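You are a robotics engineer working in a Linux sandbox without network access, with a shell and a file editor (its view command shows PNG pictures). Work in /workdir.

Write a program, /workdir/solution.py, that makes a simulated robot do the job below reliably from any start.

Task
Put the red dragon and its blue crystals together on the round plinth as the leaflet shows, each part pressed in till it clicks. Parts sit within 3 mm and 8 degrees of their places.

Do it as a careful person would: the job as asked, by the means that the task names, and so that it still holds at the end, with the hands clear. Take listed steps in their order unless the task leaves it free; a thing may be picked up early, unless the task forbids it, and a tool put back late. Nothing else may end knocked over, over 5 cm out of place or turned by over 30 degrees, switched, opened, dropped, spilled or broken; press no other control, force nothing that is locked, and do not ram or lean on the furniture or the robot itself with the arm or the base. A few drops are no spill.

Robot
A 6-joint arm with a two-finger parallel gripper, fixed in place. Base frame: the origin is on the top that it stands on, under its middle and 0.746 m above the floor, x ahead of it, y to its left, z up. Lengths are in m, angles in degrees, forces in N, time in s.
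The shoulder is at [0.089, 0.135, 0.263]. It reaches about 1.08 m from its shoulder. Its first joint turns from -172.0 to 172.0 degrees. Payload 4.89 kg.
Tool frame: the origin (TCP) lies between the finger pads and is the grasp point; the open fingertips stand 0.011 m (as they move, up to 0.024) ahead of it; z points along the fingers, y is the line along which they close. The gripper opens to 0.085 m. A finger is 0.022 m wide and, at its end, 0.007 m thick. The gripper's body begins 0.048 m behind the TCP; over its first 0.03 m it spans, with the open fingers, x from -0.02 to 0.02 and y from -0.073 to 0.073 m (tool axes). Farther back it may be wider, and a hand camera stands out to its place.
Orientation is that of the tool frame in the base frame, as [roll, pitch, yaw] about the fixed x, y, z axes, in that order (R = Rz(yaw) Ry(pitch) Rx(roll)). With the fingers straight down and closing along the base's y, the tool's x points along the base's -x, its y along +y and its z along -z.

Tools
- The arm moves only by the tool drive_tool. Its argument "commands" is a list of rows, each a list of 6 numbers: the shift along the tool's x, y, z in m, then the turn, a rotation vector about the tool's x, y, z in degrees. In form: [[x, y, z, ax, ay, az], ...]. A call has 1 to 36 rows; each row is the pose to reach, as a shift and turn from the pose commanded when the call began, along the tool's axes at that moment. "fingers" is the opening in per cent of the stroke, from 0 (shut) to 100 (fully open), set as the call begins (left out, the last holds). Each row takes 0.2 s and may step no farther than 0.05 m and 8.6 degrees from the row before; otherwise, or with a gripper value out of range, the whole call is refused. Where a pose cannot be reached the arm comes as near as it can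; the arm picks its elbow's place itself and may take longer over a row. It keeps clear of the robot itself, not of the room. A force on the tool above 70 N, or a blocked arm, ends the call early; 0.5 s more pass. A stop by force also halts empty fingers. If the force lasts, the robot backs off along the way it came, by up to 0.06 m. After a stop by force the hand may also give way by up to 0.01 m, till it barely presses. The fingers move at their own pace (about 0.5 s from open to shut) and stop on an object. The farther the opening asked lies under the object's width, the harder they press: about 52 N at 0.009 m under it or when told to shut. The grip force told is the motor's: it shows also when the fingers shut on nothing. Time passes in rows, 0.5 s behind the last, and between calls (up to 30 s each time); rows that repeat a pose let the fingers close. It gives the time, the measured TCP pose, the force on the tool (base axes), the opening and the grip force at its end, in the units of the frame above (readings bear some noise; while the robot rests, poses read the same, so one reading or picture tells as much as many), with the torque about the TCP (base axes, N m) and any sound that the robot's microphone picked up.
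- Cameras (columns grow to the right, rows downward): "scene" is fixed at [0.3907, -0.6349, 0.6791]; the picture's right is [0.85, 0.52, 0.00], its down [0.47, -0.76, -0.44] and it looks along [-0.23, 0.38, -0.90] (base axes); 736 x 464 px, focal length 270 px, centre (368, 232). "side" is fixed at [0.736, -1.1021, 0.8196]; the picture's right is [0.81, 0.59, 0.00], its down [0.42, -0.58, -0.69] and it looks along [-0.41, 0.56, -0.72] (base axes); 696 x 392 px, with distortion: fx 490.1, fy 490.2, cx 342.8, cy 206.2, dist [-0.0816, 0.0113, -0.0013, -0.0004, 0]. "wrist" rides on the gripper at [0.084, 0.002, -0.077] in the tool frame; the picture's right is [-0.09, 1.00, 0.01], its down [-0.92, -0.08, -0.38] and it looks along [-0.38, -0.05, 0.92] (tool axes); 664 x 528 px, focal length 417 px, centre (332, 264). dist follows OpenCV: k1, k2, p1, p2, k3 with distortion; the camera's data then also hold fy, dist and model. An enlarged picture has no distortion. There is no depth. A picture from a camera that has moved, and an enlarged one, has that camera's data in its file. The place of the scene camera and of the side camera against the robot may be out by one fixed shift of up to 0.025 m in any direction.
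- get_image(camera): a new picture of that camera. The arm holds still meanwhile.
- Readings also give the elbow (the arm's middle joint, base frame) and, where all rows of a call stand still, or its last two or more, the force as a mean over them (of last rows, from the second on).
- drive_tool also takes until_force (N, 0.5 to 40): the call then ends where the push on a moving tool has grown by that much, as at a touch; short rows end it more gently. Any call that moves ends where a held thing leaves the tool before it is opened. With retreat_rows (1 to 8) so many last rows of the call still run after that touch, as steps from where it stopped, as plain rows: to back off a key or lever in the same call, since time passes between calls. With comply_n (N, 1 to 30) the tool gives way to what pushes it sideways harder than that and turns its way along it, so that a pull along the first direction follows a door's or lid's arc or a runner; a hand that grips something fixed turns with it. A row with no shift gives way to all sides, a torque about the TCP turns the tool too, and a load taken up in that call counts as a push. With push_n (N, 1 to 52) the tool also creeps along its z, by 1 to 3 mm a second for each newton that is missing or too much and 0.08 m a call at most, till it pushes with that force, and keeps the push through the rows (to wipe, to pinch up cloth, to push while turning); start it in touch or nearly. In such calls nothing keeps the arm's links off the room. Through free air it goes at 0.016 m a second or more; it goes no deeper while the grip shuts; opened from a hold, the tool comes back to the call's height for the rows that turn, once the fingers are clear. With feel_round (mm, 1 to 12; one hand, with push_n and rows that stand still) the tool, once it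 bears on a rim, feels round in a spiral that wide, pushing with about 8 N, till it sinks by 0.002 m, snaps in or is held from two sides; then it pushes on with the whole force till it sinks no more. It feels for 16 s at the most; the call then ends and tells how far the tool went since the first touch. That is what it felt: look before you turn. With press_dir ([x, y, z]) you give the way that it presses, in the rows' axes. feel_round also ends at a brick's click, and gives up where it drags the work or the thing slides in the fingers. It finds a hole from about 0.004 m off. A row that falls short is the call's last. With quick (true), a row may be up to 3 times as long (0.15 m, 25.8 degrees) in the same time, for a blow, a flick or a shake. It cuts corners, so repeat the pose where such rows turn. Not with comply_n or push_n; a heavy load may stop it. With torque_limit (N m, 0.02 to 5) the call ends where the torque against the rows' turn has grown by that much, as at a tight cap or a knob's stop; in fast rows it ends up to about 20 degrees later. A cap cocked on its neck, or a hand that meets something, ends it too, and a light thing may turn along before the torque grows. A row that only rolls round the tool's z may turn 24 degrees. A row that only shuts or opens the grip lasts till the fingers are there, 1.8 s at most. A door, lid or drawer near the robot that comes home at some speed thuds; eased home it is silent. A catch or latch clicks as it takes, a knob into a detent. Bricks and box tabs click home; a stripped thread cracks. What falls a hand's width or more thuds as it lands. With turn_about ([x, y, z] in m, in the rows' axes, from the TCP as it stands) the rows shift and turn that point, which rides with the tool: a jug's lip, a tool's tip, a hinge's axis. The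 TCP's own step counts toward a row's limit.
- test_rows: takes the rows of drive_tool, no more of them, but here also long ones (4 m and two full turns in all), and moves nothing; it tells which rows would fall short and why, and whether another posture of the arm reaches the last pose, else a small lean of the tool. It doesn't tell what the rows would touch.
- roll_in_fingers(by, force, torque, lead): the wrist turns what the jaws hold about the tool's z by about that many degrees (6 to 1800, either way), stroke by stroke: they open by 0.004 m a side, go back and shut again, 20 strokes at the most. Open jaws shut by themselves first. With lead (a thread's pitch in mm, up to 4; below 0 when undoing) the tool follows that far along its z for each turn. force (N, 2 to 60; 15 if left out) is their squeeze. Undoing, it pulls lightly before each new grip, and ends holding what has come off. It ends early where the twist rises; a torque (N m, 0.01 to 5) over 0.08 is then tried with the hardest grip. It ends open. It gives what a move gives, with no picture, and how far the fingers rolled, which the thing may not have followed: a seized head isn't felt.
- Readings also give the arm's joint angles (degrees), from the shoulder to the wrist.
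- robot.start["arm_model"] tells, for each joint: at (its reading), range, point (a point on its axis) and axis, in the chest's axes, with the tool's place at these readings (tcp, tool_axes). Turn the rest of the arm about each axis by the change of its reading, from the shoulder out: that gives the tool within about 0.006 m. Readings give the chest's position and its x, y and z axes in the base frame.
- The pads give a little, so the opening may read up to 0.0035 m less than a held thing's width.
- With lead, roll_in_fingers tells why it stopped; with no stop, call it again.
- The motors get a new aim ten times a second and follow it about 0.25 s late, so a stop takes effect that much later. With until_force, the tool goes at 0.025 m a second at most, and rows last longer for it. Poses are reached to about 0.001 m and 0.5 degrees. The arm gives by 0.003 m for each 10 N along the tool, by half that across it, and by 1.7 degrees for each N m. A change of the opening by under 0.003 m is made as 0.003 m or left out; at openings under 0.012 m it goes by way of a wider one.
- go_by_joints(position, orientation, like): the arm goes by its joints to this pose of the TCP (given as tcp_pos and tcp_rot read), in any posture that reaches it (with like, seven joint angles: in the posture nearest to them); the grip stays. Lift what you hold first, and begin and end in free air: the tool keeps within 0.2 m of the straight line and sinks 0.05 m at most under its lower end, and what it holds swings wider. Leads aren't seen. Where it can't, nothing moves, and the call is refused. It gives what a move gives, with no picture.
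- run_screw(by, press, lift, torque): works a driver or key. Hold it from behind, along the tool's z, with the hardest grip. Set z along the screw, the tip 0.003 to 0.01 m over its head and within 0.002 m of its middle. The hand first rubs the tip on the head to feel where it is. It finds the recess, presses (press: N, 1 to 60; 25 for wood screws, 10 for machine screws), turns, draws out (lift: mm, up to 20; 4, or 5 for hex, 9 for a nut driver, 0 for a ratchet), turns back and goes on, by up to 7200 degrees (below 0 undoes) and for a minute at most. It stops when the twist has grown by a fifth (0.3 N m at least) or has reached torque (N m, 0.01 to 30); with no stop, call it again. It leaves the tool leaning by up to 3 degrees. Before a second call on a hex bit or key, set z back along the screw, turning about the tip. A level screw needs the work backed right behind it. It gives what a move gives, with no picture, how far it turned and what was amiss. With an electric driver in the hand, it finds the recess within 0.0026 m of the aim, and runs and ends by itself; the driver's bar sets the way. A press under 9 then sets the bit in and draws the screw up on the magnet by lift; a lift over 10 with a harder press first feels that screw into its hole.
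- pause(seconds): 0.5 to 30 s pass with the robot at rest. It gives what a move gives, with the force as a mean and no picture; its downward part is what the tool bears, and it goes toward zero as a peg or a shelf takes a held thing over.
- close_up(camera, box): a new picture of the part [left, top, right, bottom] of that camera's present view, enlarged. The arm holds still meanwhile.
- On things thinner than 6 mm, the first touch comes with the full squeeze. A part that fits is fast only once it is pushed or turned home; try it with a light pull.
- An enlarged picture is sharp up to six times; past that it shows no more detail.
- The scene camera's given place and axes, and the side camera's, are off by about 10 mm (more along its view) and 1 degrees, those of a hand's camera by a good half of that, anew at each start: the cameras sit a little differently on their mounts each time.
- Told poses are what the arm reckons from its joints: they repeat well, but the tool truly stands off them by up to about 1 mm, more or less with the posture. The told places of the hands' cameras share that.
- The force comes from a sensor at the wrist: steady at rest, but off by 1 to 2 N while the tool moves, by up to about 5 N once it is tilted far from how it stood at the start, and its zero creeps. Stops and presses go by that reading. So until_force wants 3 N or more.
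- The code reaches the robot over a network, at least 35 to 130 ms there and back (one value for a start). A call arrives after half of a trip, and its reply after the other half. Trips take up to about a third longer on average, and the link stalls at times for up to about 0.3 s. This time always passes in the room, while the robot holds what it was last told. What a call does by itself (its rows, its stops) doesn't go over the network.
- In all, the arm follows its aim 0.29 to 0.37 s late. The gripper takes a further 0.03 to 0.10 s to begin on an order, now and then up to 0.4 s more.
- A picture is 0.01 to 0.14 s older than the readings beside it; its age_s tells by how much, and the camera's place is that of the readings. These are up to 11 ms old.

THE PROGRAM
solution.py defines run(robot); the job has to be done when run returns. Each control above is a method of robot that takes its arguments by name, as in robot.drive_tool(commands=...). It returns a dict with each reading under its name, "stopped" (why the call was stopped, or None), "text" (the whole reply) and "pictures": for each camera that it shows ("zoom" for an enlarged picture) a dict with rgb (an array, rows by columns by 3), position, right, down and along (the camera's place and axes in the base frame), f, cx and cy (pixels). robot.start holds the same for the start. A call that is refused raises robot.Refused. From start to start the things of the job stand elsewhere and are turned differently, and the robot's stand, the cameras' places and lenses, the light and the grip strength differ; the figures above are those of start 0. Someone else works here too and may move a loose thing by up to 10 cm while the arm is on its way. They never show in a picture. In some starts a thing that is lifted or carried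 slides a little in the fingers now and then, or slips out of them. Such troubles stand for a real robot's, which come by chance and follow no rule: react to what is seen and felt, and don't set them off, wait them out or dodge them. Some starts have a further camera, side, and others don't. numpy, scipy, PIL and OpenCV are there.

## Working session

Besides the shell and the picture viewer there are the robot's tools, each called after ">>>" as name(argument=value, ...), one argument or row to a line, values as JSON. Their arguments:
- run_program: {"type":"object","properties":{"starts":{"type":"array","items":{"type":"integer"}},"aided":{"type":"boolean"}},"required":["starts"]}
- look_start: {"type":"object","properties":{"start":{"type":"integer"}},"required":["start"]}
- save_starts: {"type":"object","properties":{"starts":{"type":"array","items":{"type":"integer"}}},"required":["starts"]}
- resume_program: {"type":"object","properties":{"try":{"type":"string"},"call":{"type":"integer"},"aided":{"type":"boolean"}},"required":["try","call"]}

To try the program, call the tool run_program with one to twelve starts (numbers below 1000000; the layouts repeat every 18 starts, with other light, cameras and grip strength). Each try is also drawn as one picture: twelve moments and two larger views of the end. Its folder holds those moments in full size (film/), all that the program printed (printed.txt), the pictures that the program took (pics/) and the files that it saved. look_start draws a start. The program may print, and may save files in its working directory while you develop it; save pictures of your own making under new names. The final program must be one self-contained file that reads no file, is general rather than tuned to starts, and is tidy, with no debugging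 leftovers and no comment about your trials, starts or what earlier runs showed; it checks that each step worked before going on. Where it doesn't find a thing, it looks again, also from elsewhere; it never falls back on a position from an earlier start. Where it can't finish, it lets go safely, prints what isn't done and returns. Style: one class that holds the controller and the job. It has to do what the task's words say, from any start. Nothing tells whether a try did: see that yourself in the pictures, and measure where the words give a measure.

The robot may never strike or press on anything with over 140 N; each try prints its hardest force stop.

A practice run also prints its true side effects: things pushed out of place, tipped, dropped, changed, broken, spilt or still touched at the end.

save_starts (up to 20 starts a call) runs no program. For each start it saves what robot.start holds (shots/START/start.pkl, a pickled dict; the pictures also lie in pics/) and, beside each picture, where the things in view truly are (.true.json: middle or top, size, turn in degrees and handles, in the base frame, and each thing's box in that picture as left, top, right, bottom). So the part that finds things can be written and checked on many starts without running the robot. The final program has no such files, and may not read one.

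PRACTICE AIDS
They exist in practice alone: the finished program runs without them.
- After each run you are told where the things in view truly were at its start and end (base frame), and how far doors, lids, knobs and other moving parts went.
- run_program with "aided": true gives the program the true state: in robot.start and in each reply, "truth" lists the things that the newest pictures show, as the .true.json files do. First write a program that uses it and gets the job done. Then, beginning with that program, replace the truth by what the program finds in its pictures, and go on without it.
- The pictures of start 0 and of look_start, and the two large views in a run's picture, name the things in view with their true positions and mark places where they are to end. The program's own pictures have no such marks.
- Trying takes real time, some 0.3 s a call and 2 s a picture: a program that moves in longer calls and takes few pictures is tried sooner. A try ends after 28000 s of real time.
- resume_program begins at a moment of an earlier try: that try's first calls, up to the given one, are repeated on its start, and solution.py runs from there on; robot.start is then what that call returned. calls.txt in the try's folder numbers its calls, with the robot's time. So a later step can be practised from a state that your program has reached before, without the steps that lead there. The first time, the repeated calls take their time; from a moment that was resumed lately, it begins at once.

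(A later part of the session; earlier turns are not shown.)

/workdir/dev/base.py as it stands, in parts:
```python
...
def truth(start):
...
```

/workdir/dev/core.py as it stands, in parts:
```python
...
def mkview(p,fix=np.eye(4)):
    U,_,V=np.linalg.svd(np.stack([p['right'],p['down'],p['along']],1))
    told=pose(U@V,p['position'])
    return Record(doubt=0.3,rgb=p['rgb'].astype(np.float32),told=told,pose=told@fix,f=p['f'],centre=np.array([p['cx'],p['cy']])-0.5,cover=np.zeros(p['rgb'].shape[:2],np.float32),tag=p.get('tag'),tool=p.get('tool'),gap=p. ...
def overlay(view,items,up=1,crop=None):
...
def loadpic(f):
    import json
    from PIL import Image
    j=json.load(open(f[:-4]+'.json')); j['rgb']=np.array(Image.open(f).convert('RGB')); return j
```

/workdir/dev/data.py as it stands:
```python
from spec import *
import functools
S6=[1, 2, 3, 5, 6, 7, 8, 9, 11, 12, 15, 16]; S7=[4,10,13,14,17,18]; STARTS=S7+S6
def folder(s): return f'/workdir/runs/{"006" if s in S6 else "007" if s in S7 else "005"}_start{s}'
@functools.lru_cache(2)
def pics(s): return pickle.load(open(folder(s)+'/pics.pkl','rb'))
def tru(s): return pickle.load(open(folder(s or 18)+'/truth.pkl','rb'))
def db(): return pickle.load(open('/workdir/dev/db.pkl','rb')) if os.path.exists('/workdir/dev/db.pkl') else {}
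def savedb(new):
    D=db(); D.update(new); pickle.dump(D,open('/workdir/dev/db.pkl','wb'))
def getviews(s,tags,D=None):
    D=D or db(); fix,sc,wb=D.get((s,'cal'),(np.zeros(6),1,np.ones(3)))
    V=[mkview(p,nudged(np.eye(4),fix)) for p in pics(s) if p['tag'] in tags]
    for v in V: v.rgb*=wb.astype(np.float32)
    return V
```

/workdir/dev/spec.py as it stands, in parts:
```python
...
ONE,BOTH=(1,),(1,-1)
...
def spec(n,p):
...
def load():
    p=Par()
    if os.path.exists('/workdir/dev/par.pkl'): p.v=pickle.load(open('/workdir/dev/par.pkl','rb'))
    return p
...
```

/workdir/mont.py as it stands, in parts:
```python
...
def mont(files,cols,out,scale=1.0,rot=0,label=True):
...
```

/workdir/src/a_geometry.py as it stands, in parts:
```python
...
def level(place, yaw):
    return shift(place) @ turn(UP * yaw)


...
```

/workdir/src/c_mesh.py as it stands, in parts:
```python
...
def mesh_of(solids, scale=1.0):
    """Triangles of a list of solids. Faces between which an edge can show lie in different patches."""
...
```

View /workdir/start0/pics/000_scene.png

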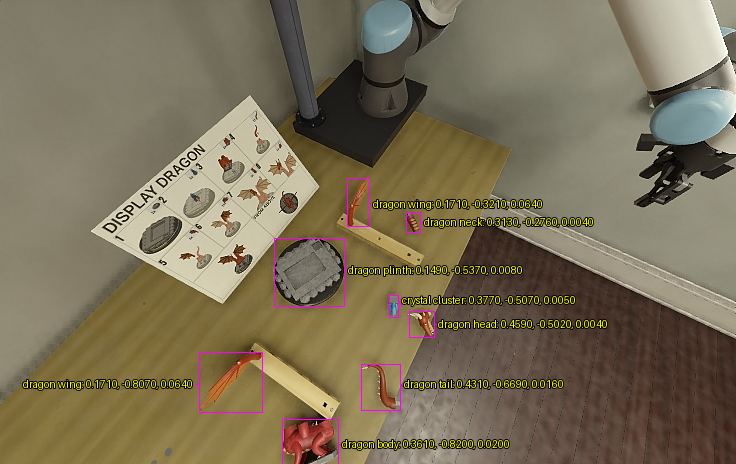

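```bash
cd /workdir && ls runs/016_start18 runs/016_start18/film shots shots/1 shots/1/pics v | head -120; cat dev/refit.py dev/fitcal.py mont.py; cat shots/1/pics/000_scene.true.json | head -c 3000
```

```text
runs/016_start18:
calls.txt
film
film.png
pics
pics.pkl
printed.txt
solution.py

runs/016_start18/film:
00_67s.png
01_74s.png
02_88s.png
03_99s.png
04_110s.png
05_123s.png
06_130s.png
07_145s.png
08_162s.png
09_181s.png
10_202s.png
11_218s.png

shots:
0
1
10
11
12
13
14
15
16
17
18
19
2
20
21
3
36
37
4
42
47
5
6
7
8
9

shots/1:
pics
start.pkl

shots/1/pics:
000_scene.json
000_scene.png
000_scene.true.json
000_side.json
000_side.png
000_side.true.json
000_wrist.json
000_wrist.png
000_wrist.true.json

v:
a.png
b.png
body.png
c.png
crystal.png
head.png
m0.png
m1.png
m2.png
neck.png
tail.png
wing.png
wing2.png
from data import *
def insts(n,starts=S7,D=None):
    D=D or db(); return [Record(s=s,views=getviews(s,[n],D),T=D[s,n],scale=D[s,'cal'][1],fix=D[s,'cal'][0]) for s in starts if (s,n) in D]
def show(n,p,Is,k=8,crop=440,out=None,cols=4):
    L=[(I,v) for I in Is for v in I.views]; L=[L[i] for i in np.linspace(0,len(L)-1,k).astype(int)]
    mont([overlay(v,[(mesh_of(spec(n,p),I.scale),I.T)],crop=crop) for I,v in L],cols,out or f'../v/{n}.png')
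if __name__=='__main__':
  for n in sys.argv[1:]:
    p=load(); Is=insts(n,S7+[1,5,6,9])
    fit(n,p,Is,[2,1,1],free=lambda k:False,scale_sd=0.1,off_sd=0.25); g=np.mean([I.scale/I.s0 for I in Is]); print(n,'scale',g,np.round([I.scale/I.s0 for I in Is],3),np.round([I.s0 for I in Is],3))
    p.used=[]; spec(n,p)
    for k in set(p.used): p.v[k]*=g
    for I in Is: I.scale=I.s0
    keys=fit(n,p,Is,[2,2,1.5,1.5,1,1,.7,.7,.5,.5],off_sd=0.25)
    print({k:round(float(p.v[k]),2) for k in keys if k.count('.')==1})
    store(p,[k for k in keys if n=='neck' or not k.startswith(('peg','hole'))]); savedb({(I.s,n):I.T for I in Is}); show(n,p,Is)
from data import *
p=load()
Is=[]
for s in STARTS:
    t=tru(s)['plinth']; V=[mkview(q) for q in pics(s) if q['tag'] in(('plinth','over') if s in S6 else ('plinth',))]
    x,P=camera_error(V,np.array(t['centre'][:2]+[0.02])); sc=t['size'][0]/0.178
    I=Record(views=[v for v in V if v.tag=='plinth'],T=level(t['centre'][:2]+[np.median(P[:,2])-0.0255*sc],t['yaw']),scale=sc,fix=x); Is.append(I)
fit('plinth',p,Is,[4,3,2],free=lambda k:False,scale_sd=0.002,off_sd=0.2)
keys=fit('plinth',p,Is,[3,2,2,1,1,1,.6,.6],scale_sd=0.002,off_sd=0.2,damp=0.1)
store(p,keys); print({k:round(float(p.v[k]),2) for k in keys}); D={}
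for s,I in zip(STARTS,Is):
    t=tru(s)['plinth']; c=np.array([np.median(sample(v.rgb,project(v,moved(I.T,np.random.uniform([-.02,-.03,.027],[.02,.04,.027],(1,200,3))))),(0,1)) for v in I.views if v.tag=='plinth']); wb=np.median(c.mean(1,keepdims=True)/c,0)
    print(s,I.fix.round(2),round(I.scale*178,2),t['size'][0],(I.T[:3,3]*1000-np.array(t['centre'][:2]+[t['foot_top_z'][0]])*1000).round(1),round(heading(I.T[:3,0])-t['yaw'],1),I.stat.round(2),np.std([v.off for v in I.views]).round(2),wb.round(2))
    D[s,'cal']=(I.fix,I.scale,wb); D[s,'plinth']=I.T
savedb(D)
mont([overlay(v,[(mesh_of(spec('plinth',p),I.scale),I.T)],crop=700) for I in Is[:1] for v in I.views[2:6]],2,'../v/a.png')
import sys,glob
from PIL import Image, ImageDraw
def mont(files,cols,out,scale=1.0,rot=0,label=True):
    ims=[Image.open(f).convert('RGB') if isinstance(f,str) else Image.fromarray(f) for f in files]
    w=int(max(i.width for i in ims)*scale);h=int(max(i.height for i in ims)*scale)
    rows=(len(ims)+cols-1)//cols
    W=Image.new('RGB',(w*cols,h*rows))
    for k,i in enumerate(ims):
        if scale!=1: i=i.resize((int(i.width*scale),int(i.height*scale)),Image.LANCZOS)
        if label: ImageDraw.Draw(i).text((3,3),files[k].split('/')[-1] if isinstance(files[k],str) else str(k),fill=(0,255,255))
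        W.paste(i,((k%cols)*w,(k//cols)*h))
    if rot: W=W.rotate(rot)
    W.save(out)
if __name__=='__main__':
    mont(sys.argv[4:],int(sys.argv[2]),sys.argv[1],float(sys.argv[3]))
{"time_s": 0.0, "things": [{"name": "dragon plinth", "centre": [0.529, -0.373, 0.013], "size": [0.161, 0.161, 0.026], "yaw": 104.0, "tilt": 0, "foot_top_z": [0.0, 0.026], "box": [400, 264, 466, 331]}, {"name": "crystal cluster", "centre": [0.411, -0.247, 0.01], "size": [0.02, 0.02, 0.045], "yaw": -155.0, "tilt": 89, "foot_top_z": [0.0, 0.02], "box": [435, 221, 453, 234]}, {"name": "dragon body", "centre": [0.728, -0.514, 0.024], "size": [0.053, 0.089, 0.068], "yaw": 51.0, "tilt": 99, "foot_top_z": [-0.008, 0.055], "box": [417, 385, 453, 437]}, {"name": "dragon tail", "centre": [0.633, -0.599, 0.012], "size": [0.047, 0.073, 0.078], "yaw": 13.0, "tilt": 126, "foot_top_z": [-0.035, 0.059], "box": [370, 370, 389, 413]}, {"name": "dragon wing", "centre": [0.509, -0.579, 0.063], "size": [0.108, 0.019, 0.103], "yaw": 129.0, "tilt": 2, "foot_top_z": [0.01, 0.117], "box": [345, 317, 368, 373]}, {"name": "dragon wing", "centre": [0.212, -0.208, 0.063], "size": [0.108, 0.019, 0.103], "yaw": 129.0, "tilt": 2, "foot_top_z": [0.01, 0.117], "box": [406, 126, 422, 178]}, {"name": "dragon neck", "centre": [0.257, -0.37, 0.009], "size": [0.022, 0.027, 0.051], "yaw": 52.0, "tilt": 95, "foot_top_z": [-0.005, 0.024], "box": [364, 197, 380, 215]}, {"name": "dragon head", "centre": [0.319, -0.413, 0.009], "size": [0.022, 0.061, 0.046], "yaw": 69.0, "tilt": 99, "foot_top_z": [-0.011, 0.029], "box": [361, 226, 379, 250]}, {"name": "leaflet", "centre": [0.162, -0.536, 0.128], "size": [0.404, 0.185, 0.255], "yaw": 118.0, "tilt": 0, "foot_top_z": [0.0, 0.255], "box": [163, 69, 366, 299]}]}
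```

```bash
cd /workdir && python3 mont.py v/a.png 2 0.5 v/body.png v/head.png v/tail.png v/wing.png v/neck.png v/crystal.png && cd dev && python3 -c "
from data import *
p=load()
for n in ['plinth','crystal','neck','head','tail','wing2','body']:
    print(n)
    for k,c,s,r in spec(n,p): print('  ',k,c,s,np.round(np.array(r,float),1).tolist())
"
```

```text
plinth
   disc 8 (1,) [[0.0, 0.0, 0.0, 89.0], [0.0, 0.0, 1.5, 89.0], [0.0, 0.0, 11.9, 87.0], [0.0, 0.0, 18.3, 87.0]]
   block 2 (1,) [[0.0, 0.0, 18.3, 52.3, 65.0], [0.0, 0.0, 27.5, 52.3, 65.0]]
   block 7 (1,) [[0.0, 8.4, 27.0, 30.0, 44.6], [0.0, 8.4, 27.5, 30.0, 44.6]]
   block 7 (1,) [[37.7, -51.3, 27.0, 11.1, 11.1], [37.7, -51.3, 27.5, 11.1, 11.1]]
   block 10 (1, -1) [[60.0, 0.0, 18.3, 11.5, 55.0], [58.0, 0.0, 29.0, 10.0, 53.0]]
   block 10 (1,) [[0.0, 71.0, 18.3, 38.0, 8.0], [0.0, 71.0, 25.5, 36.0, 6.0]]
   block 10 (1,) [[0.0, -71.0, 18.3, 38.0, 8.0], [0.0, -71.0, 25.5, 36.0, 6.0]]
crystal
   block 2 (1,) [[0.0, 0.0, 0.0, 8.9, 8.9], [0.0, 0.0, 1.6, 10.5, 10.5], [0.0, 0.0, 16.3, 10.5, 10.5], [0.0, 0.0, 17.9, 8.9, 8.9]]
   cone 5 (1,) [[0.0, 0.0, 17.0, 5.6], [0.0, 0.0, 44.2, 5.6], [0.0, 0.0, 50.3, 0.1]]
   cone 5 (1, -1) [[5.1, 0.0, 17.0, 3.5], [7.4, 0.0, 29.7, 3.5], [8.0, 0.0, 35.5, 0.1]]
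   cone 5 (1,) [[0.0, 5.1, 17.0, 3.5], [0.0, 7.4, 29.7, 3.5], [0.0, 8.0, 35.5, 0.1]]
   cone 5 (1,) [[0.0, -5.1, 17.0, 3.5], [0.0, -7.4, 29.7, 3.5], [0.0, -8.0, 35.5, 0.1]]
neck
   block 2 (1,) [[0.0, 0.0, -10.5, 2.1, 2.1], [0.0, 0.0, -8.9, 3.7, 3.7], [0.0, 0.0, 0.0, 3.7, 3.7]]
   stack 1 (1,) [[0.0, 0.0, 0.0, 12.0], [0.0, -1.0, 11.6, 11.3], [0.0, -4.6, 23.1, 10.5], [0.0, -8.2, 34.7, 9.9], [0.0, -8.4, 46.2, 9.4]]
   block 7 (1,) [[0.0, -8.4, 45.7, 3.9, 3.9], [0.0, -8.4, 46.2, 3.9, 3.9]]
   ball 4 (1,) [[0.0, -9.0, 14.6, 6.9, 4.7, 5.2]]
   ball 4 (1,) [[0.0, -11.7, 23.2, 6.9, 4.7, 5.2]]
   ball 4 (1,) [[0.0, -14.4, 31.5, 6.9, 4.7, 5.2]]
   ball 4 (1,) [[0.0, -15.3, 39.8, 6.9, 4.7, 5.2]]
   cone 3 (1,) [[0.0, 9.3, 6.5, 1.8], [0.0, 13.9, 9.0, 0.2]]
   cone 3 (1,) [[0.0, 8.5, 15.5, 1.8], [0.0, 12.7, 17.3, 0.2]]
   cone 3 (1,) [[0.0, 5.6, 23.7, 1.8], [0.0, 10.2, 25.7, 0.2]]
   cone 3 (1,) [[0.0, 2.5, 31.8, 1.8], [0.0, 6.3, 32.9, 0.2]]
   cone 3 (1,) [[0.0, 0.7, 39.5, 1.8], [0.0, 6.5, 42.5, 0.2]]
head
   block 2 (1,) [[0.0, 0.0, -10.5, 2.1, 2.1], [0.0, 0.0, -8.9, 3.7, 3.7], [0.0, 0.0, 0.0, 3.7, 3.7]]
   stack 1 (1,) [[0.0, 0.0, 0.0, 9.4], [0.0, -0.7, 10.0, 10.4]]
   ball 1 (1,) [[0.0, -4.2, 14.6, 12.5, 15.6, 11.6]]
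   tube 1 (1,) [[0.0, -8.0, 15.5, 9.9, 10.5], [0.0, -25.0, 15.9, 7.6, 7.6], [0.0, -44.0, 13.7, 5.4, 5.2]]
   ball 1 (1,) [[0.0, -42.9, 14.7, 5.8, 4.0, 4.6]]
   tube 4 (1,) [[0.0, -7.0, 9.3, 6.7, 6.9], [0.0, -22.0, 6.3, 5.0, 5.0], [0.0, -38.9, 3.8, 2.9, 2.9]]
   tube 3 (1, -1) [[6.3, 1.0, 22.0, 3.7], [9.5, 11.5, 28.2, 2.6], [10.5, 20.0, 39.9, 0.4]]
   cone 3 (1, -1) [[9.4, 4.2, 12.6, 2.2], [12.8, 11.8, 13.8, 0.2]]
   ball 4 (1, -1) [[9.1, -14.7, 19.4, 2.5, 2.4, 2.4]]
   ball 1 (1, -1) [[7.8, -13.7, 22.4, 3.0, 5.0, 1.7]]
   cone 3 (1, -1) [[3.7, -41.9, 11.1, 1.3], [4.5, -41.9, 6.6, 0.2]]
   cone 3 (1, -1) [[3.7, -37.7, 11.7, 1.4], [4.4, -37.7, 6.6, 0.2]]
   cone 3 (1, -1) [[4.2, -31.4, 10.9, 1.1], [4.2, -31.5, 6.8, 0.2]]
   cone 3 (1, -1) [[4.0, -25.2, 12.0, 1.3], [4.5, -25.2, 7.2, 0.2]]
tail
   block 2 (1,) [[0.0, 0.0, -10.5, 2.1, 2.1], [0.0, 0.0, -8.9, 3.7, 3.7], [0.0, 0.0, 0.0, 3.7, 3.7]]
   stack 1 (1,) [[0.0, 0.0, 0.0, 10.5], [0.2, 3.3, 14.7, 9.9]]
   tube 1 (1,) [[0.0, 0.9, 11.6, 9.0], [0.5, 8.1, 19.6, 8.6], [1.0, 20.9, 23.3, 7.8], [3.5, 35.6, 23.1, 6.8], [9.6, 49.1, 23.6, 5.8], [21.9, 61.8, 30.1, 4.6], [35.3, 66.3, 45.8, 3.3], [38.0, 61.9, 59.3, 2.2]]
   cone 3 (1,) [[37.0, 61.8, 56.1, 0.5, 0.5], [38.2, 61.6, 61.9, 6.7, 2.0], [38.7, 58.7, 74.8, 0.1, 0.1]]
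   cone 3 (1,) [[0.6, 8.3, 26.4, 2.1], [1.0, 10.0, 32.6, 0.3]]
   cone 3 (1,) [[0.7, 18.0, 29.0, 2.1], [1.5, 19.6, 35.2, 0.3]]
   cone 3 (1,) [[2.1, 28.9, 28.8, 2.1], [2.5, 30.4, 34.9, 0.3]]
   cone 3 (1,) [[4.9, 39.7, 27.4, 2.1], [5.5, 41.4, 33.9, 0.3]]
   cone 3 (1,) [[10.2, 49.5, 27.2, 2.1], [10.8, 51.6, 34.1, 0.3]]
wing2
   block 2 (1,) [[0.0, 0.0, -10.5, 2.1, 2.1], [0.0, 0.0, -8.9, 3.7, 3.7], [0.0, 0.0, 0.0, 3.7, 3.7]]
   stack 1 (1,) [[0.0, 0.0, 0.0, 8.3], [0.7, 0.0, 11.1, 7.4]]
   tube 1 (1,) [[0.2, 0.1, 7.0, 6.9], [4.1, 0.9, 37.0, 6.1], [11.0, -0.1, 66.0, 5.8]]
   ball 1 (1,) [[11.9, -0.4, 69.7, 6.4, 6.3, 6.5]]
   cone 3 (1,) [[12.6, 0.6, 71.0, 3.1], [9.7, -2.8, 82.3, 0.2]]
   tube 1 (1,) [[11.9, -0.4, 69.7, 3.3], [38.4, 1.8, 88.9, 2.3], [65.7, 4.1, 103.7, 1.1]]
   tube 1 (1,) [[11.9, -0.4, 69.7, 3.3], [58.8, 4.8, 73.8, 2.3], [109.5, 10.7, 73.0, 1.2]]
   tube 1 (1,) [[11.9, -0.4, 69.7, 3.2], [58.0, 6.9, 51.4, 2.2], [101.9, 14.0, 29.0, 1.1]]
   tube 1 (1,) [[11.9, -0.4, 69.7, 3.3], [34.0, 4.6, 42.5, 2.2], [56.3, 9.8, 9.6, 1.1]]
   sheet 6 (1,) [[11.9, -0.4, 69.7], [65.7, 4.1, 103.7], [68.6, 5.2, 91.0], [88.1, 8.0, 77.1], [89.2, 8.0, 74.4], [109.5, 10.7, 73.0], [92.7, 9.9, 60.5], [90.9, 11.3, 43.9], [97.8, 13.1, 33.5], [101.9, 14.0, 29.0], [81.8, 11.4, 30.2], [66.4, 9.7, 26.6], [57.6, 9.4, 17.2], [56.3, 9.8, 9.6], [42.9, 7.4, 16.8], [29.2, 5.1, 20.5], [18.0, 3.5, 19.7], [3.0, 1.7, 12.4]]
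body
   block 2 (1,) [[0.0, 0.0, 0.0, 27.6, 42.4], [0.0, 0.0, 1.6, 29.2, 44.0], [0.0, 0.0, 9.5, 29.2, 44.0]]
   tube 1 (1,) [[0.0, -48.1, 50.3, 5.8, 6.6], [0.0, -38.0, 49.7, 15.9, 15.2], [0.0, -20.0, 48.1, 20.4, 20.6], [0.0, 2.0, 45.5, 18.0, 18.0], [0.0, 24.0, 43.0, 17.1, 17.2], [0.0, 40.0, 41.1, 12.1, 12.9], [0.0, 49.2, 40.0, 6.2, 6.1]]
   stack 1 (1,) [[0.0, -31.3, 50.0, 15.1], [0.0, -31.4, 75.6, 11.9]]
   stack 1 (1, -1) [[6.4, -2.4, 46.0, 11.0], [14.7, -2.1, 58.0, 9.5], [14.7, -2.1, 71.4, 8.4]]
   stack 1 (1,) [[0.0, 36.6, 43.0, 11.6], [0.0, 35.5, 60.9, 10.4]]
   block 7 (1,) [[0.0, -31.4, 75.1, 3.9, 3.9], [0.0, -31.4, 75.6, 3.9, 3.9]]
   block 7 (1, -1) [[14.7, -2.1, 70.9, 3.9, 3.9], [14.7, -2.1, 71.4, 3.9, 3.9]]
   block 7 (1,) [[0.0, 35.5, 60.4, 3.9, 3.9], [0.0, 35.5, 61.0, 3.9, 3.9]]
   tube 1 (1, -1) [[14.6, -23.1, 43.9, 9.4], [20.4, -17.9, 34.2, 7.4], [22.5, -20.0, 21.9, 5.7], [19.9, -28.4, 11.7, 4.8]]
   tube 1 (1, -1) [[13.6, 29.1, 37.8, 10.5], [19.8, 15.7, 32.0, 8.5], [21.9, 17.5, 21.4, 6.5], [21.1, 28.7, 12.2, 4.2]]
   ball 1 (1, -1) [[19.9, -31.3, 12.7, 6.2, 7.6, 3.8]]
   ball 1 (1, -1) [[21.0, 25.6, 12.6, 6.0, 7.6, 3.6]]
   cone 3 (1,) [[0.0, 11.3, 59.1, 2.6], [0.0, 14.8, 67.7, 0.2]]
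   cone 3 (1,) [[0.0, 18.1, 58.0, 3.1], [0.0, 22.2, 67.6, 0.2]]
   ball 4 (1,) [[0.0, -43.9, 45.1, 10.3, 7.3, 4.7]]
   ball 4 (1,) [[0.0, -39.3, 38.6, 9.0, 5.6, 4.0]]
   ball 4 (1,) [[0.0, -28.5, 32.8, 10.3, 7.0, 4.4]]
   ball 4 (1,) [[0.0, -5.3, 30.1, 10.0, 6.6, 3.7]]
   ball 4 (1,) [[0.0, 6.2, 30.4, 9.9, 6.4, 4.1]]
```

View /workdir/v/a.png

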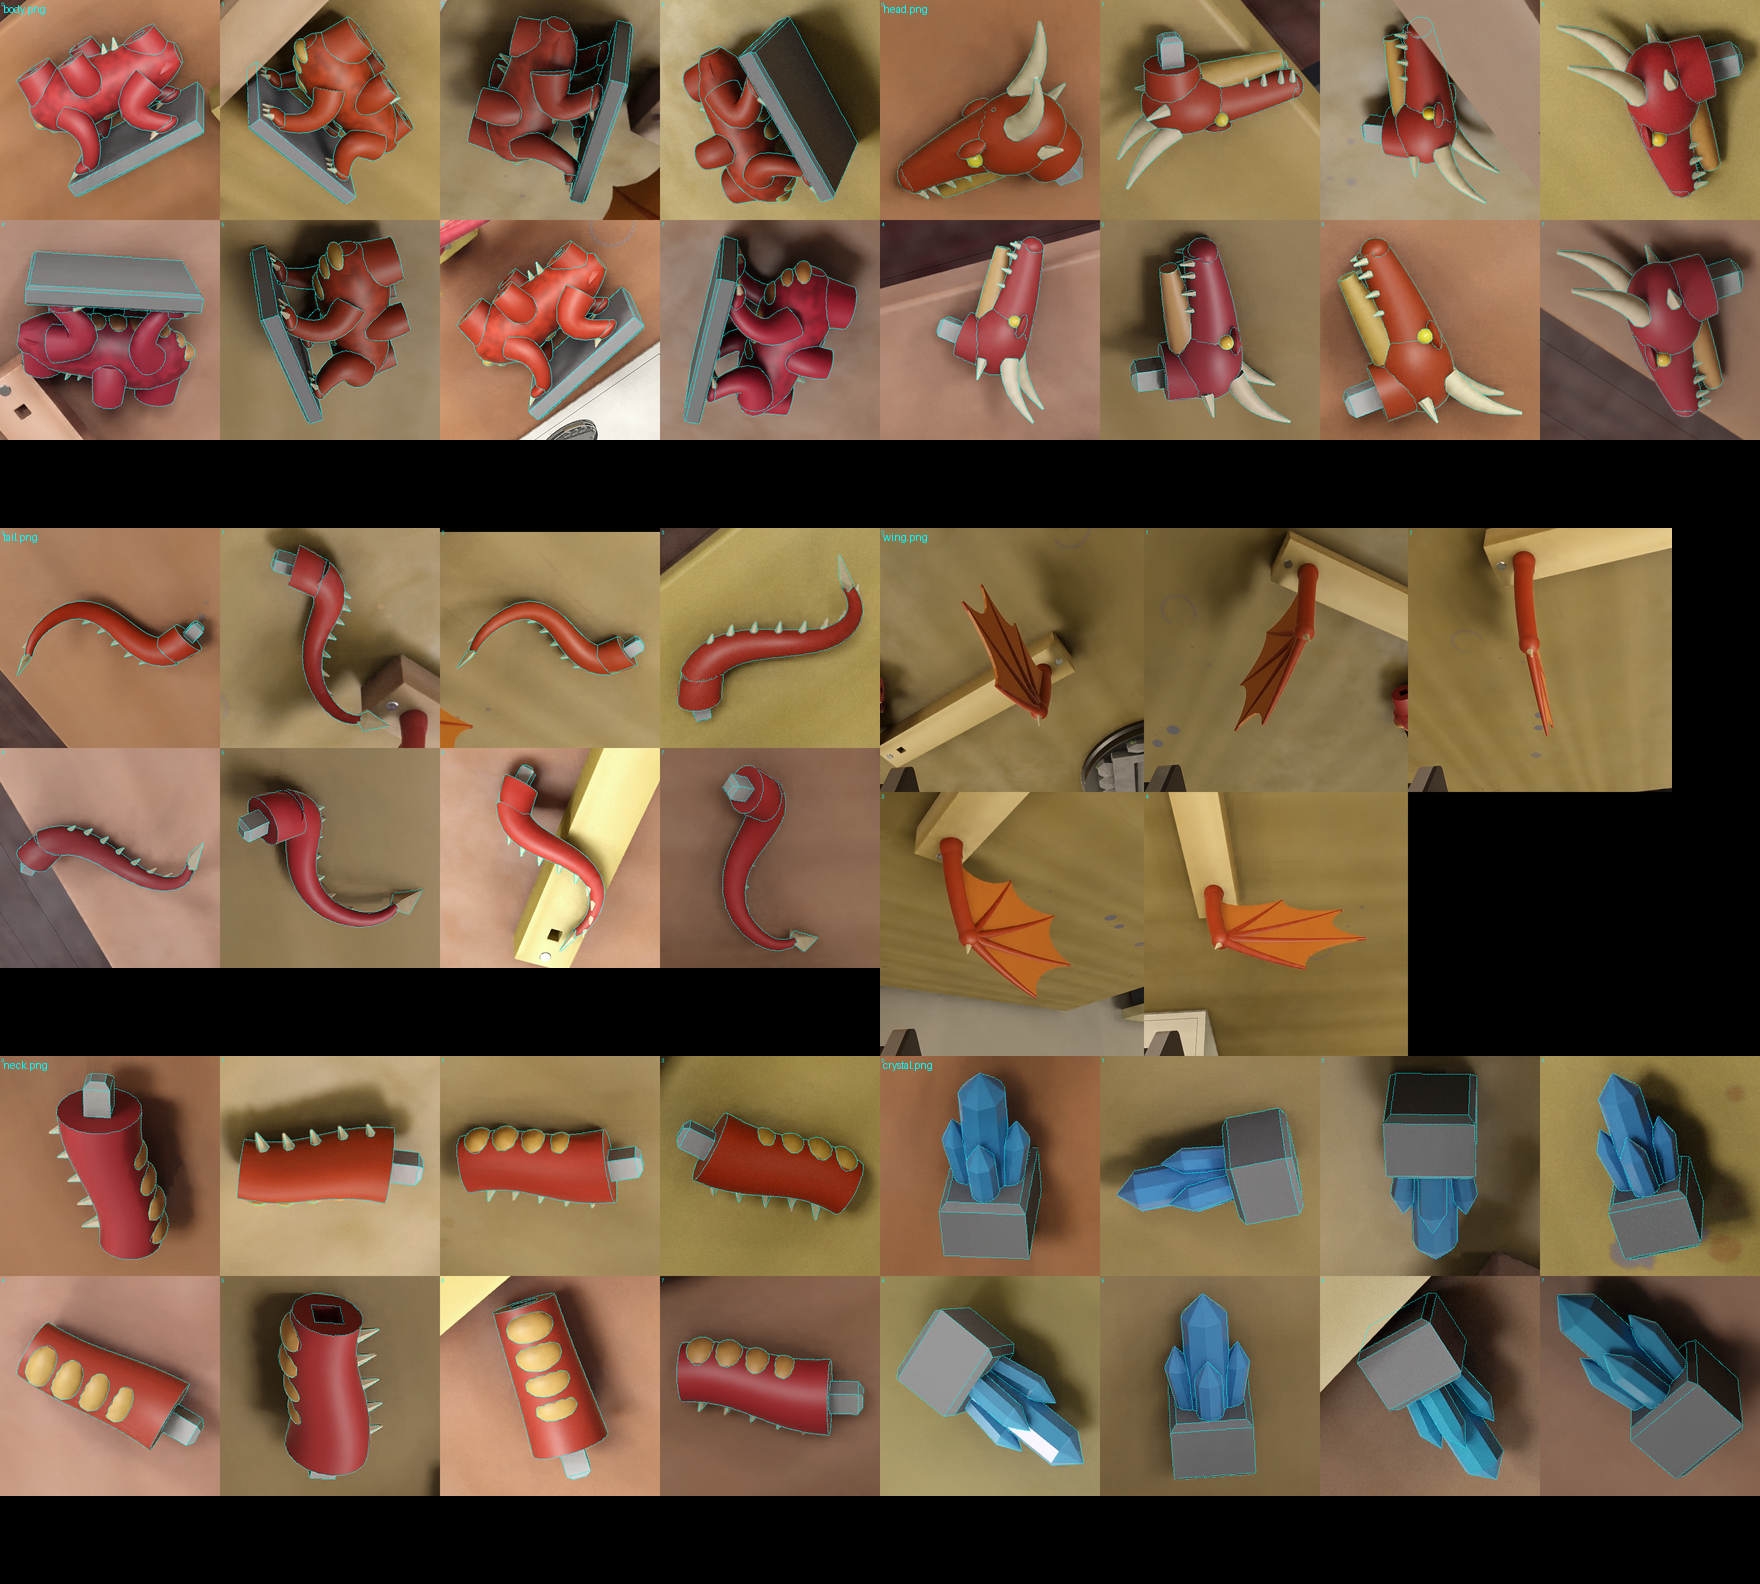

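```bash
cd /workdir/dev && cat > t10.py <<'E'
from data import *
import base
D=db()
ims=[]
for s in [1,3,7,13]:
    for c in ['scene','side']:
        f=f'/workdir/shots/{s}/pics/000_{c}.png'
        if not os.path.exists(f): continue
        v=mkview(loadpic(f)) if 'f' in loadpic(f) else None
        t=base.truth(s)['leaflet']; w,d,h=np.array(t['size'])*1000
        L=level(t['centre'][:2]+[t['foot_top_z'][0]],t['yaw'])
        m=mesh_of([('block',GREY,ONE,[[0,0,0,w/2,d/2],[0,d/2-2,h,w/2,2]])])
        st=mesh_of([('block',BLACK,ONE,[[0,0,-10,130,130],[0,0,20,130,130]]),('disc',BLACK,ONE,[[-90,-95,0,30],[-90,-95,700,30]]),('disc',BLACK,ONE,[[60,0,0,75],[60,0,330,75]])])
        ims.append(overlay(v,[(m,L),(st,np.eye(4))]))
mont(ims,2,'../v/a.png')
E
cat ../shots/1/pics/000_scene.json; python3 t10.py; python3 -c "
from data import *
for s in (18,1): print([(p['tag'],p['camera'],p['rgb'].shape) for p in pics(s)])
print(sorted(map(str,db().keys()))[:14])"
```

```text
{"position": [0.3931, -0.4956, 0.6791], "right": [0.5378, 0.8431, 0.0], "down": [0.8254, -0.5265, -0.2036], "along": [-0.1716, 0.1095, -0.9791], "f": 263.3, "cx": 368.0, "cy": 232.0, "age_s": 0.092}[('start', 'scene', (464, 736, 3)), ('start', 'wrist', (528, 664, 3)), ('start', 'side', (392, 696, 3)), ('over', 'wrist', (528, 664, 3)), ('over', 'wrist', (528, 664, 3)), ('over', 'wrist', (528, 664, 3)), ('over', 'wrist', (528, 664, 3)), ('plinth', 'wrist', (528, 664, 3)), ('plinth', 'wrist', (528, 664, 3)), ('plinth', 'wrist', (528, 664, 3)), ('plinth', 'wrist', (528, 664, 3)), ('plinth', 'wrist', (528, 664, 3)), ('plinth', 'wrist', (528, 664, 3)), ('plinth', 'wrist', (528, 664, 3)), ('plinth', 'wrist', (528, 664, 3)), ('crystal', 'wrist', (528, 664, 3)), ('crystal', 'wrist', (528, 664, 3)), ('crystal', 'wrist',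 (528, 664, 3)), ('crystal', 'wrist', (528, 664, 3)), ('neck', 'wrist', (528, 664, 3)), ('neck', 'wrist', (528, 664, 3)), ('neck', 'wrist', (528, 664, 3)), ('neck', 'wrist', (528, 664, 3)), ('head', 'wrist', (528, 664, 3)), ('head', 'wrist', (528, 664, 3)), ('head', 'wrist', (528, 664, 3)), ('head', 'wrist', (528, 664, 3)), ('wing', 'wrist', (528, 664, 3)), ('wing', 'wrist', (528, 664, 3)), ('wing', 'wrist', (528, 664, 3)), ('wing', 'wrist', (528, 664, 3)), ('wing2', 'wrist', (528, 664, 3)), ('wing2', 'wrist', (528, 664, 3)), ('wing2', 'wrist', (528, 664, 3)), ('wing2', 'wrist', (528, 664, 3)), ('tail', 'wrist', (528, 664, 3)), ('tail', 'wrist', (528, 664, 3)), ('tail', 'wrist', (528, 664, 3)), ('tail', 'wrist', (528, 664, 3)), ('body', 'wrist', (528, 664, 3)), ('body', 'wrist', (528, 664, 3)), ('body', 'wrist', (528, 664, 3)), ('body', 'wrist', (528, 664, 3))]
[('start', 'scene', (464, 736, 3)), ('start', 'wrist', (528, 664, 3)), ('start', 'side', (392, 696, 3)), ('over', 'wrist', (528, 664, 3)), ('over', 'wrist', (528, 664, 3)), ('over', 'wrist', (528, 664, 3)), ('plinth', 'wrist', (528, 664, 3)), ('plinth', 'wrist', (528, 664, 3)), ('plinth', 'wrist', (528, 664, 3)), ('plinth', 'wrist', (528, 664, 3)), ('crystal', 'wrist', (528, 664, 3)), ('crystal', 'wrist', (528, 664, 3)), ('crystal', 'wrist', (528, 664, 3)), ('neck', 'wrist', (528, 664, 3)), ('neck', 'wrist', (528, 664, 3)), ('neck', 'wrist', (528, 664, 3)), ('head', 'wrist', (528, 664, 3)), ('head', 'wrist', (528, 664, 3)), ('head', 'wrist', (528, 664, 3)), ('wing', 'wrist', (528, 664, 3)), ('wing', 'wrist', (528, 664, 3)), ('wing', 'wrist', (528, 664, 3)), ('wing2', 'wrist', (528, 664, 3)), ('wing2', 'wrist', (528, 664, 3)), ('tail', 'wrist', (528, 664, 3)), ('tail', 'wrist', (528, 664, 3)), ('tail', 'wrist', (528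, 664, 3)), ('body', 'wrist', (528, 664, 3)), ('body', 'wrist', (528, 664, 3)), ('body', 'wrist', (528, 664, 3))]
["(1, 'body')", "(1, 'cal')", "(1, 'crystal')", "(1, 'head')", "(1, 'neck')", "(1, 'plinth')", "(1, 'tail')", "(1, 'wing')", "(1, 'wing', 'tag')", "(1, 'wing2')", "(1, 'wing2', 'tag')", "(10, 'body')", "(10, 'cal')", "(10, 'crystal')"]Traceback (most recent call last):
  File "/workdir/dev/t10.py", line 10, in <module>
    t=base.truth(s)['leaflet']; w,d,h=np.array(t['size'])*1000
      ~~~~~~~~~~~~~^^^^^^^^^^^
KeyError: 'leaflet'
```

View /workdir/v/a.png

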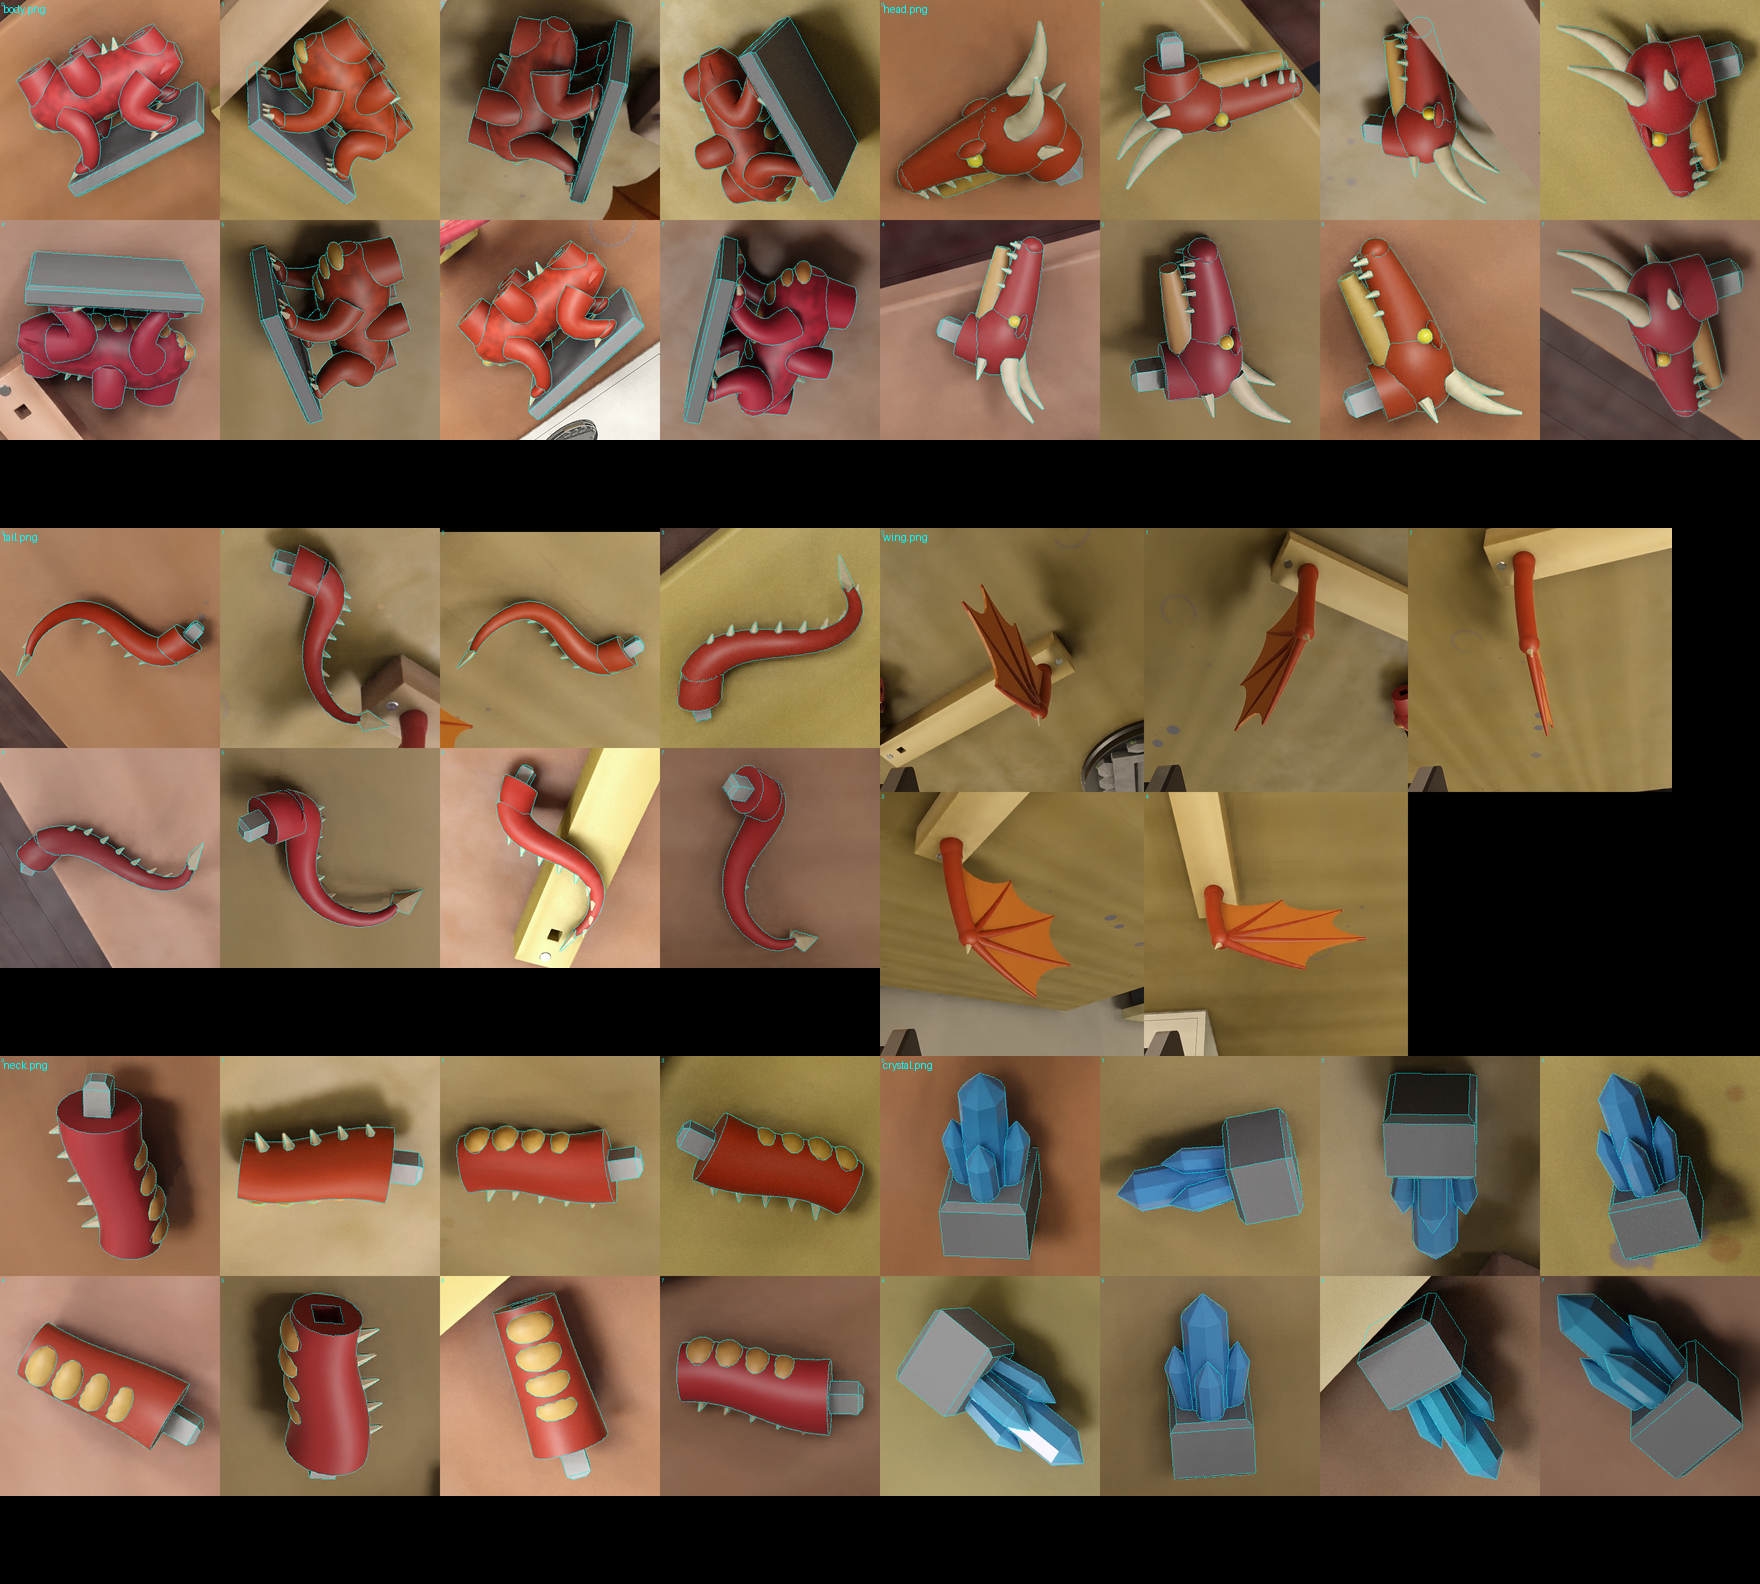

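```bash
cd /workdir/dev && python3 -c "
import base
print([s for s in range(18) if 'leaflet' not in base.truth(s)])
from data import *
print([s for s in STARTS if 'leaflet' not in tru(s)])"; sed -i "s/\[1,3,7,13\]/[0,1,2,5]/; s/\['scene','side'\]/['scene']/" t10.py; rm ../v/a.png; python3 t10.py
```

```text
[0, 3, 9, 10, 12, 14, 15, 16]
[10, 14, 18, 3, 9, 12, 15, 16]Traceback (most recent call last):
  File "/workdir/dev/t10.py", line 10, in <module>
    t=base.truth(s)['leaflet']; w,d,h=np.array(t['size'])*1000
      ~~~~~~~~~~~~~^^^^^^^^^^^
KeyError: 'leaflet'
```

View /workdir/v/a.png

```text
The path /workdir/v/a.png does not exist. Please provide a valid path.
```

```bash
cd /workdir/dev && cat > t10.py <<'E'
from data import *
import base
ims=[]
for s in range(18):
        v=mkview(loadpic(f'/workdir/shots/{s}/pics/000_scene.png'))
        it=[(mesh_of([('block',BLACK,ONE,[[0,0,-10,130,130],[0,0,20,130,130]]),('disc',BLACK,ONE,[[-90,-95,0,30],[-90,-95,600,30]]),('disc',BLACK,ONE,[[60,0,0,75],[60,0,330,75]])]),np.eye(4))]
        t=base.truth(s).get('leaflet')
        if t:
            w,d,h=np.array(t['size'])*1000
            it.append((mesh_of([('block',GREY,ONE,[[0,0,0,w/2,d/2],[0,d/2-2,h,w/2,2]])]),level(t['centre'][:2]+[t['foot_top_z'][0]],t['yaw'])))
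        ims.append(overlay(v,it))
mont(ims,3,'../v/a.png',0.72)
E
python3 t10.py
```

```text
(no output)
```

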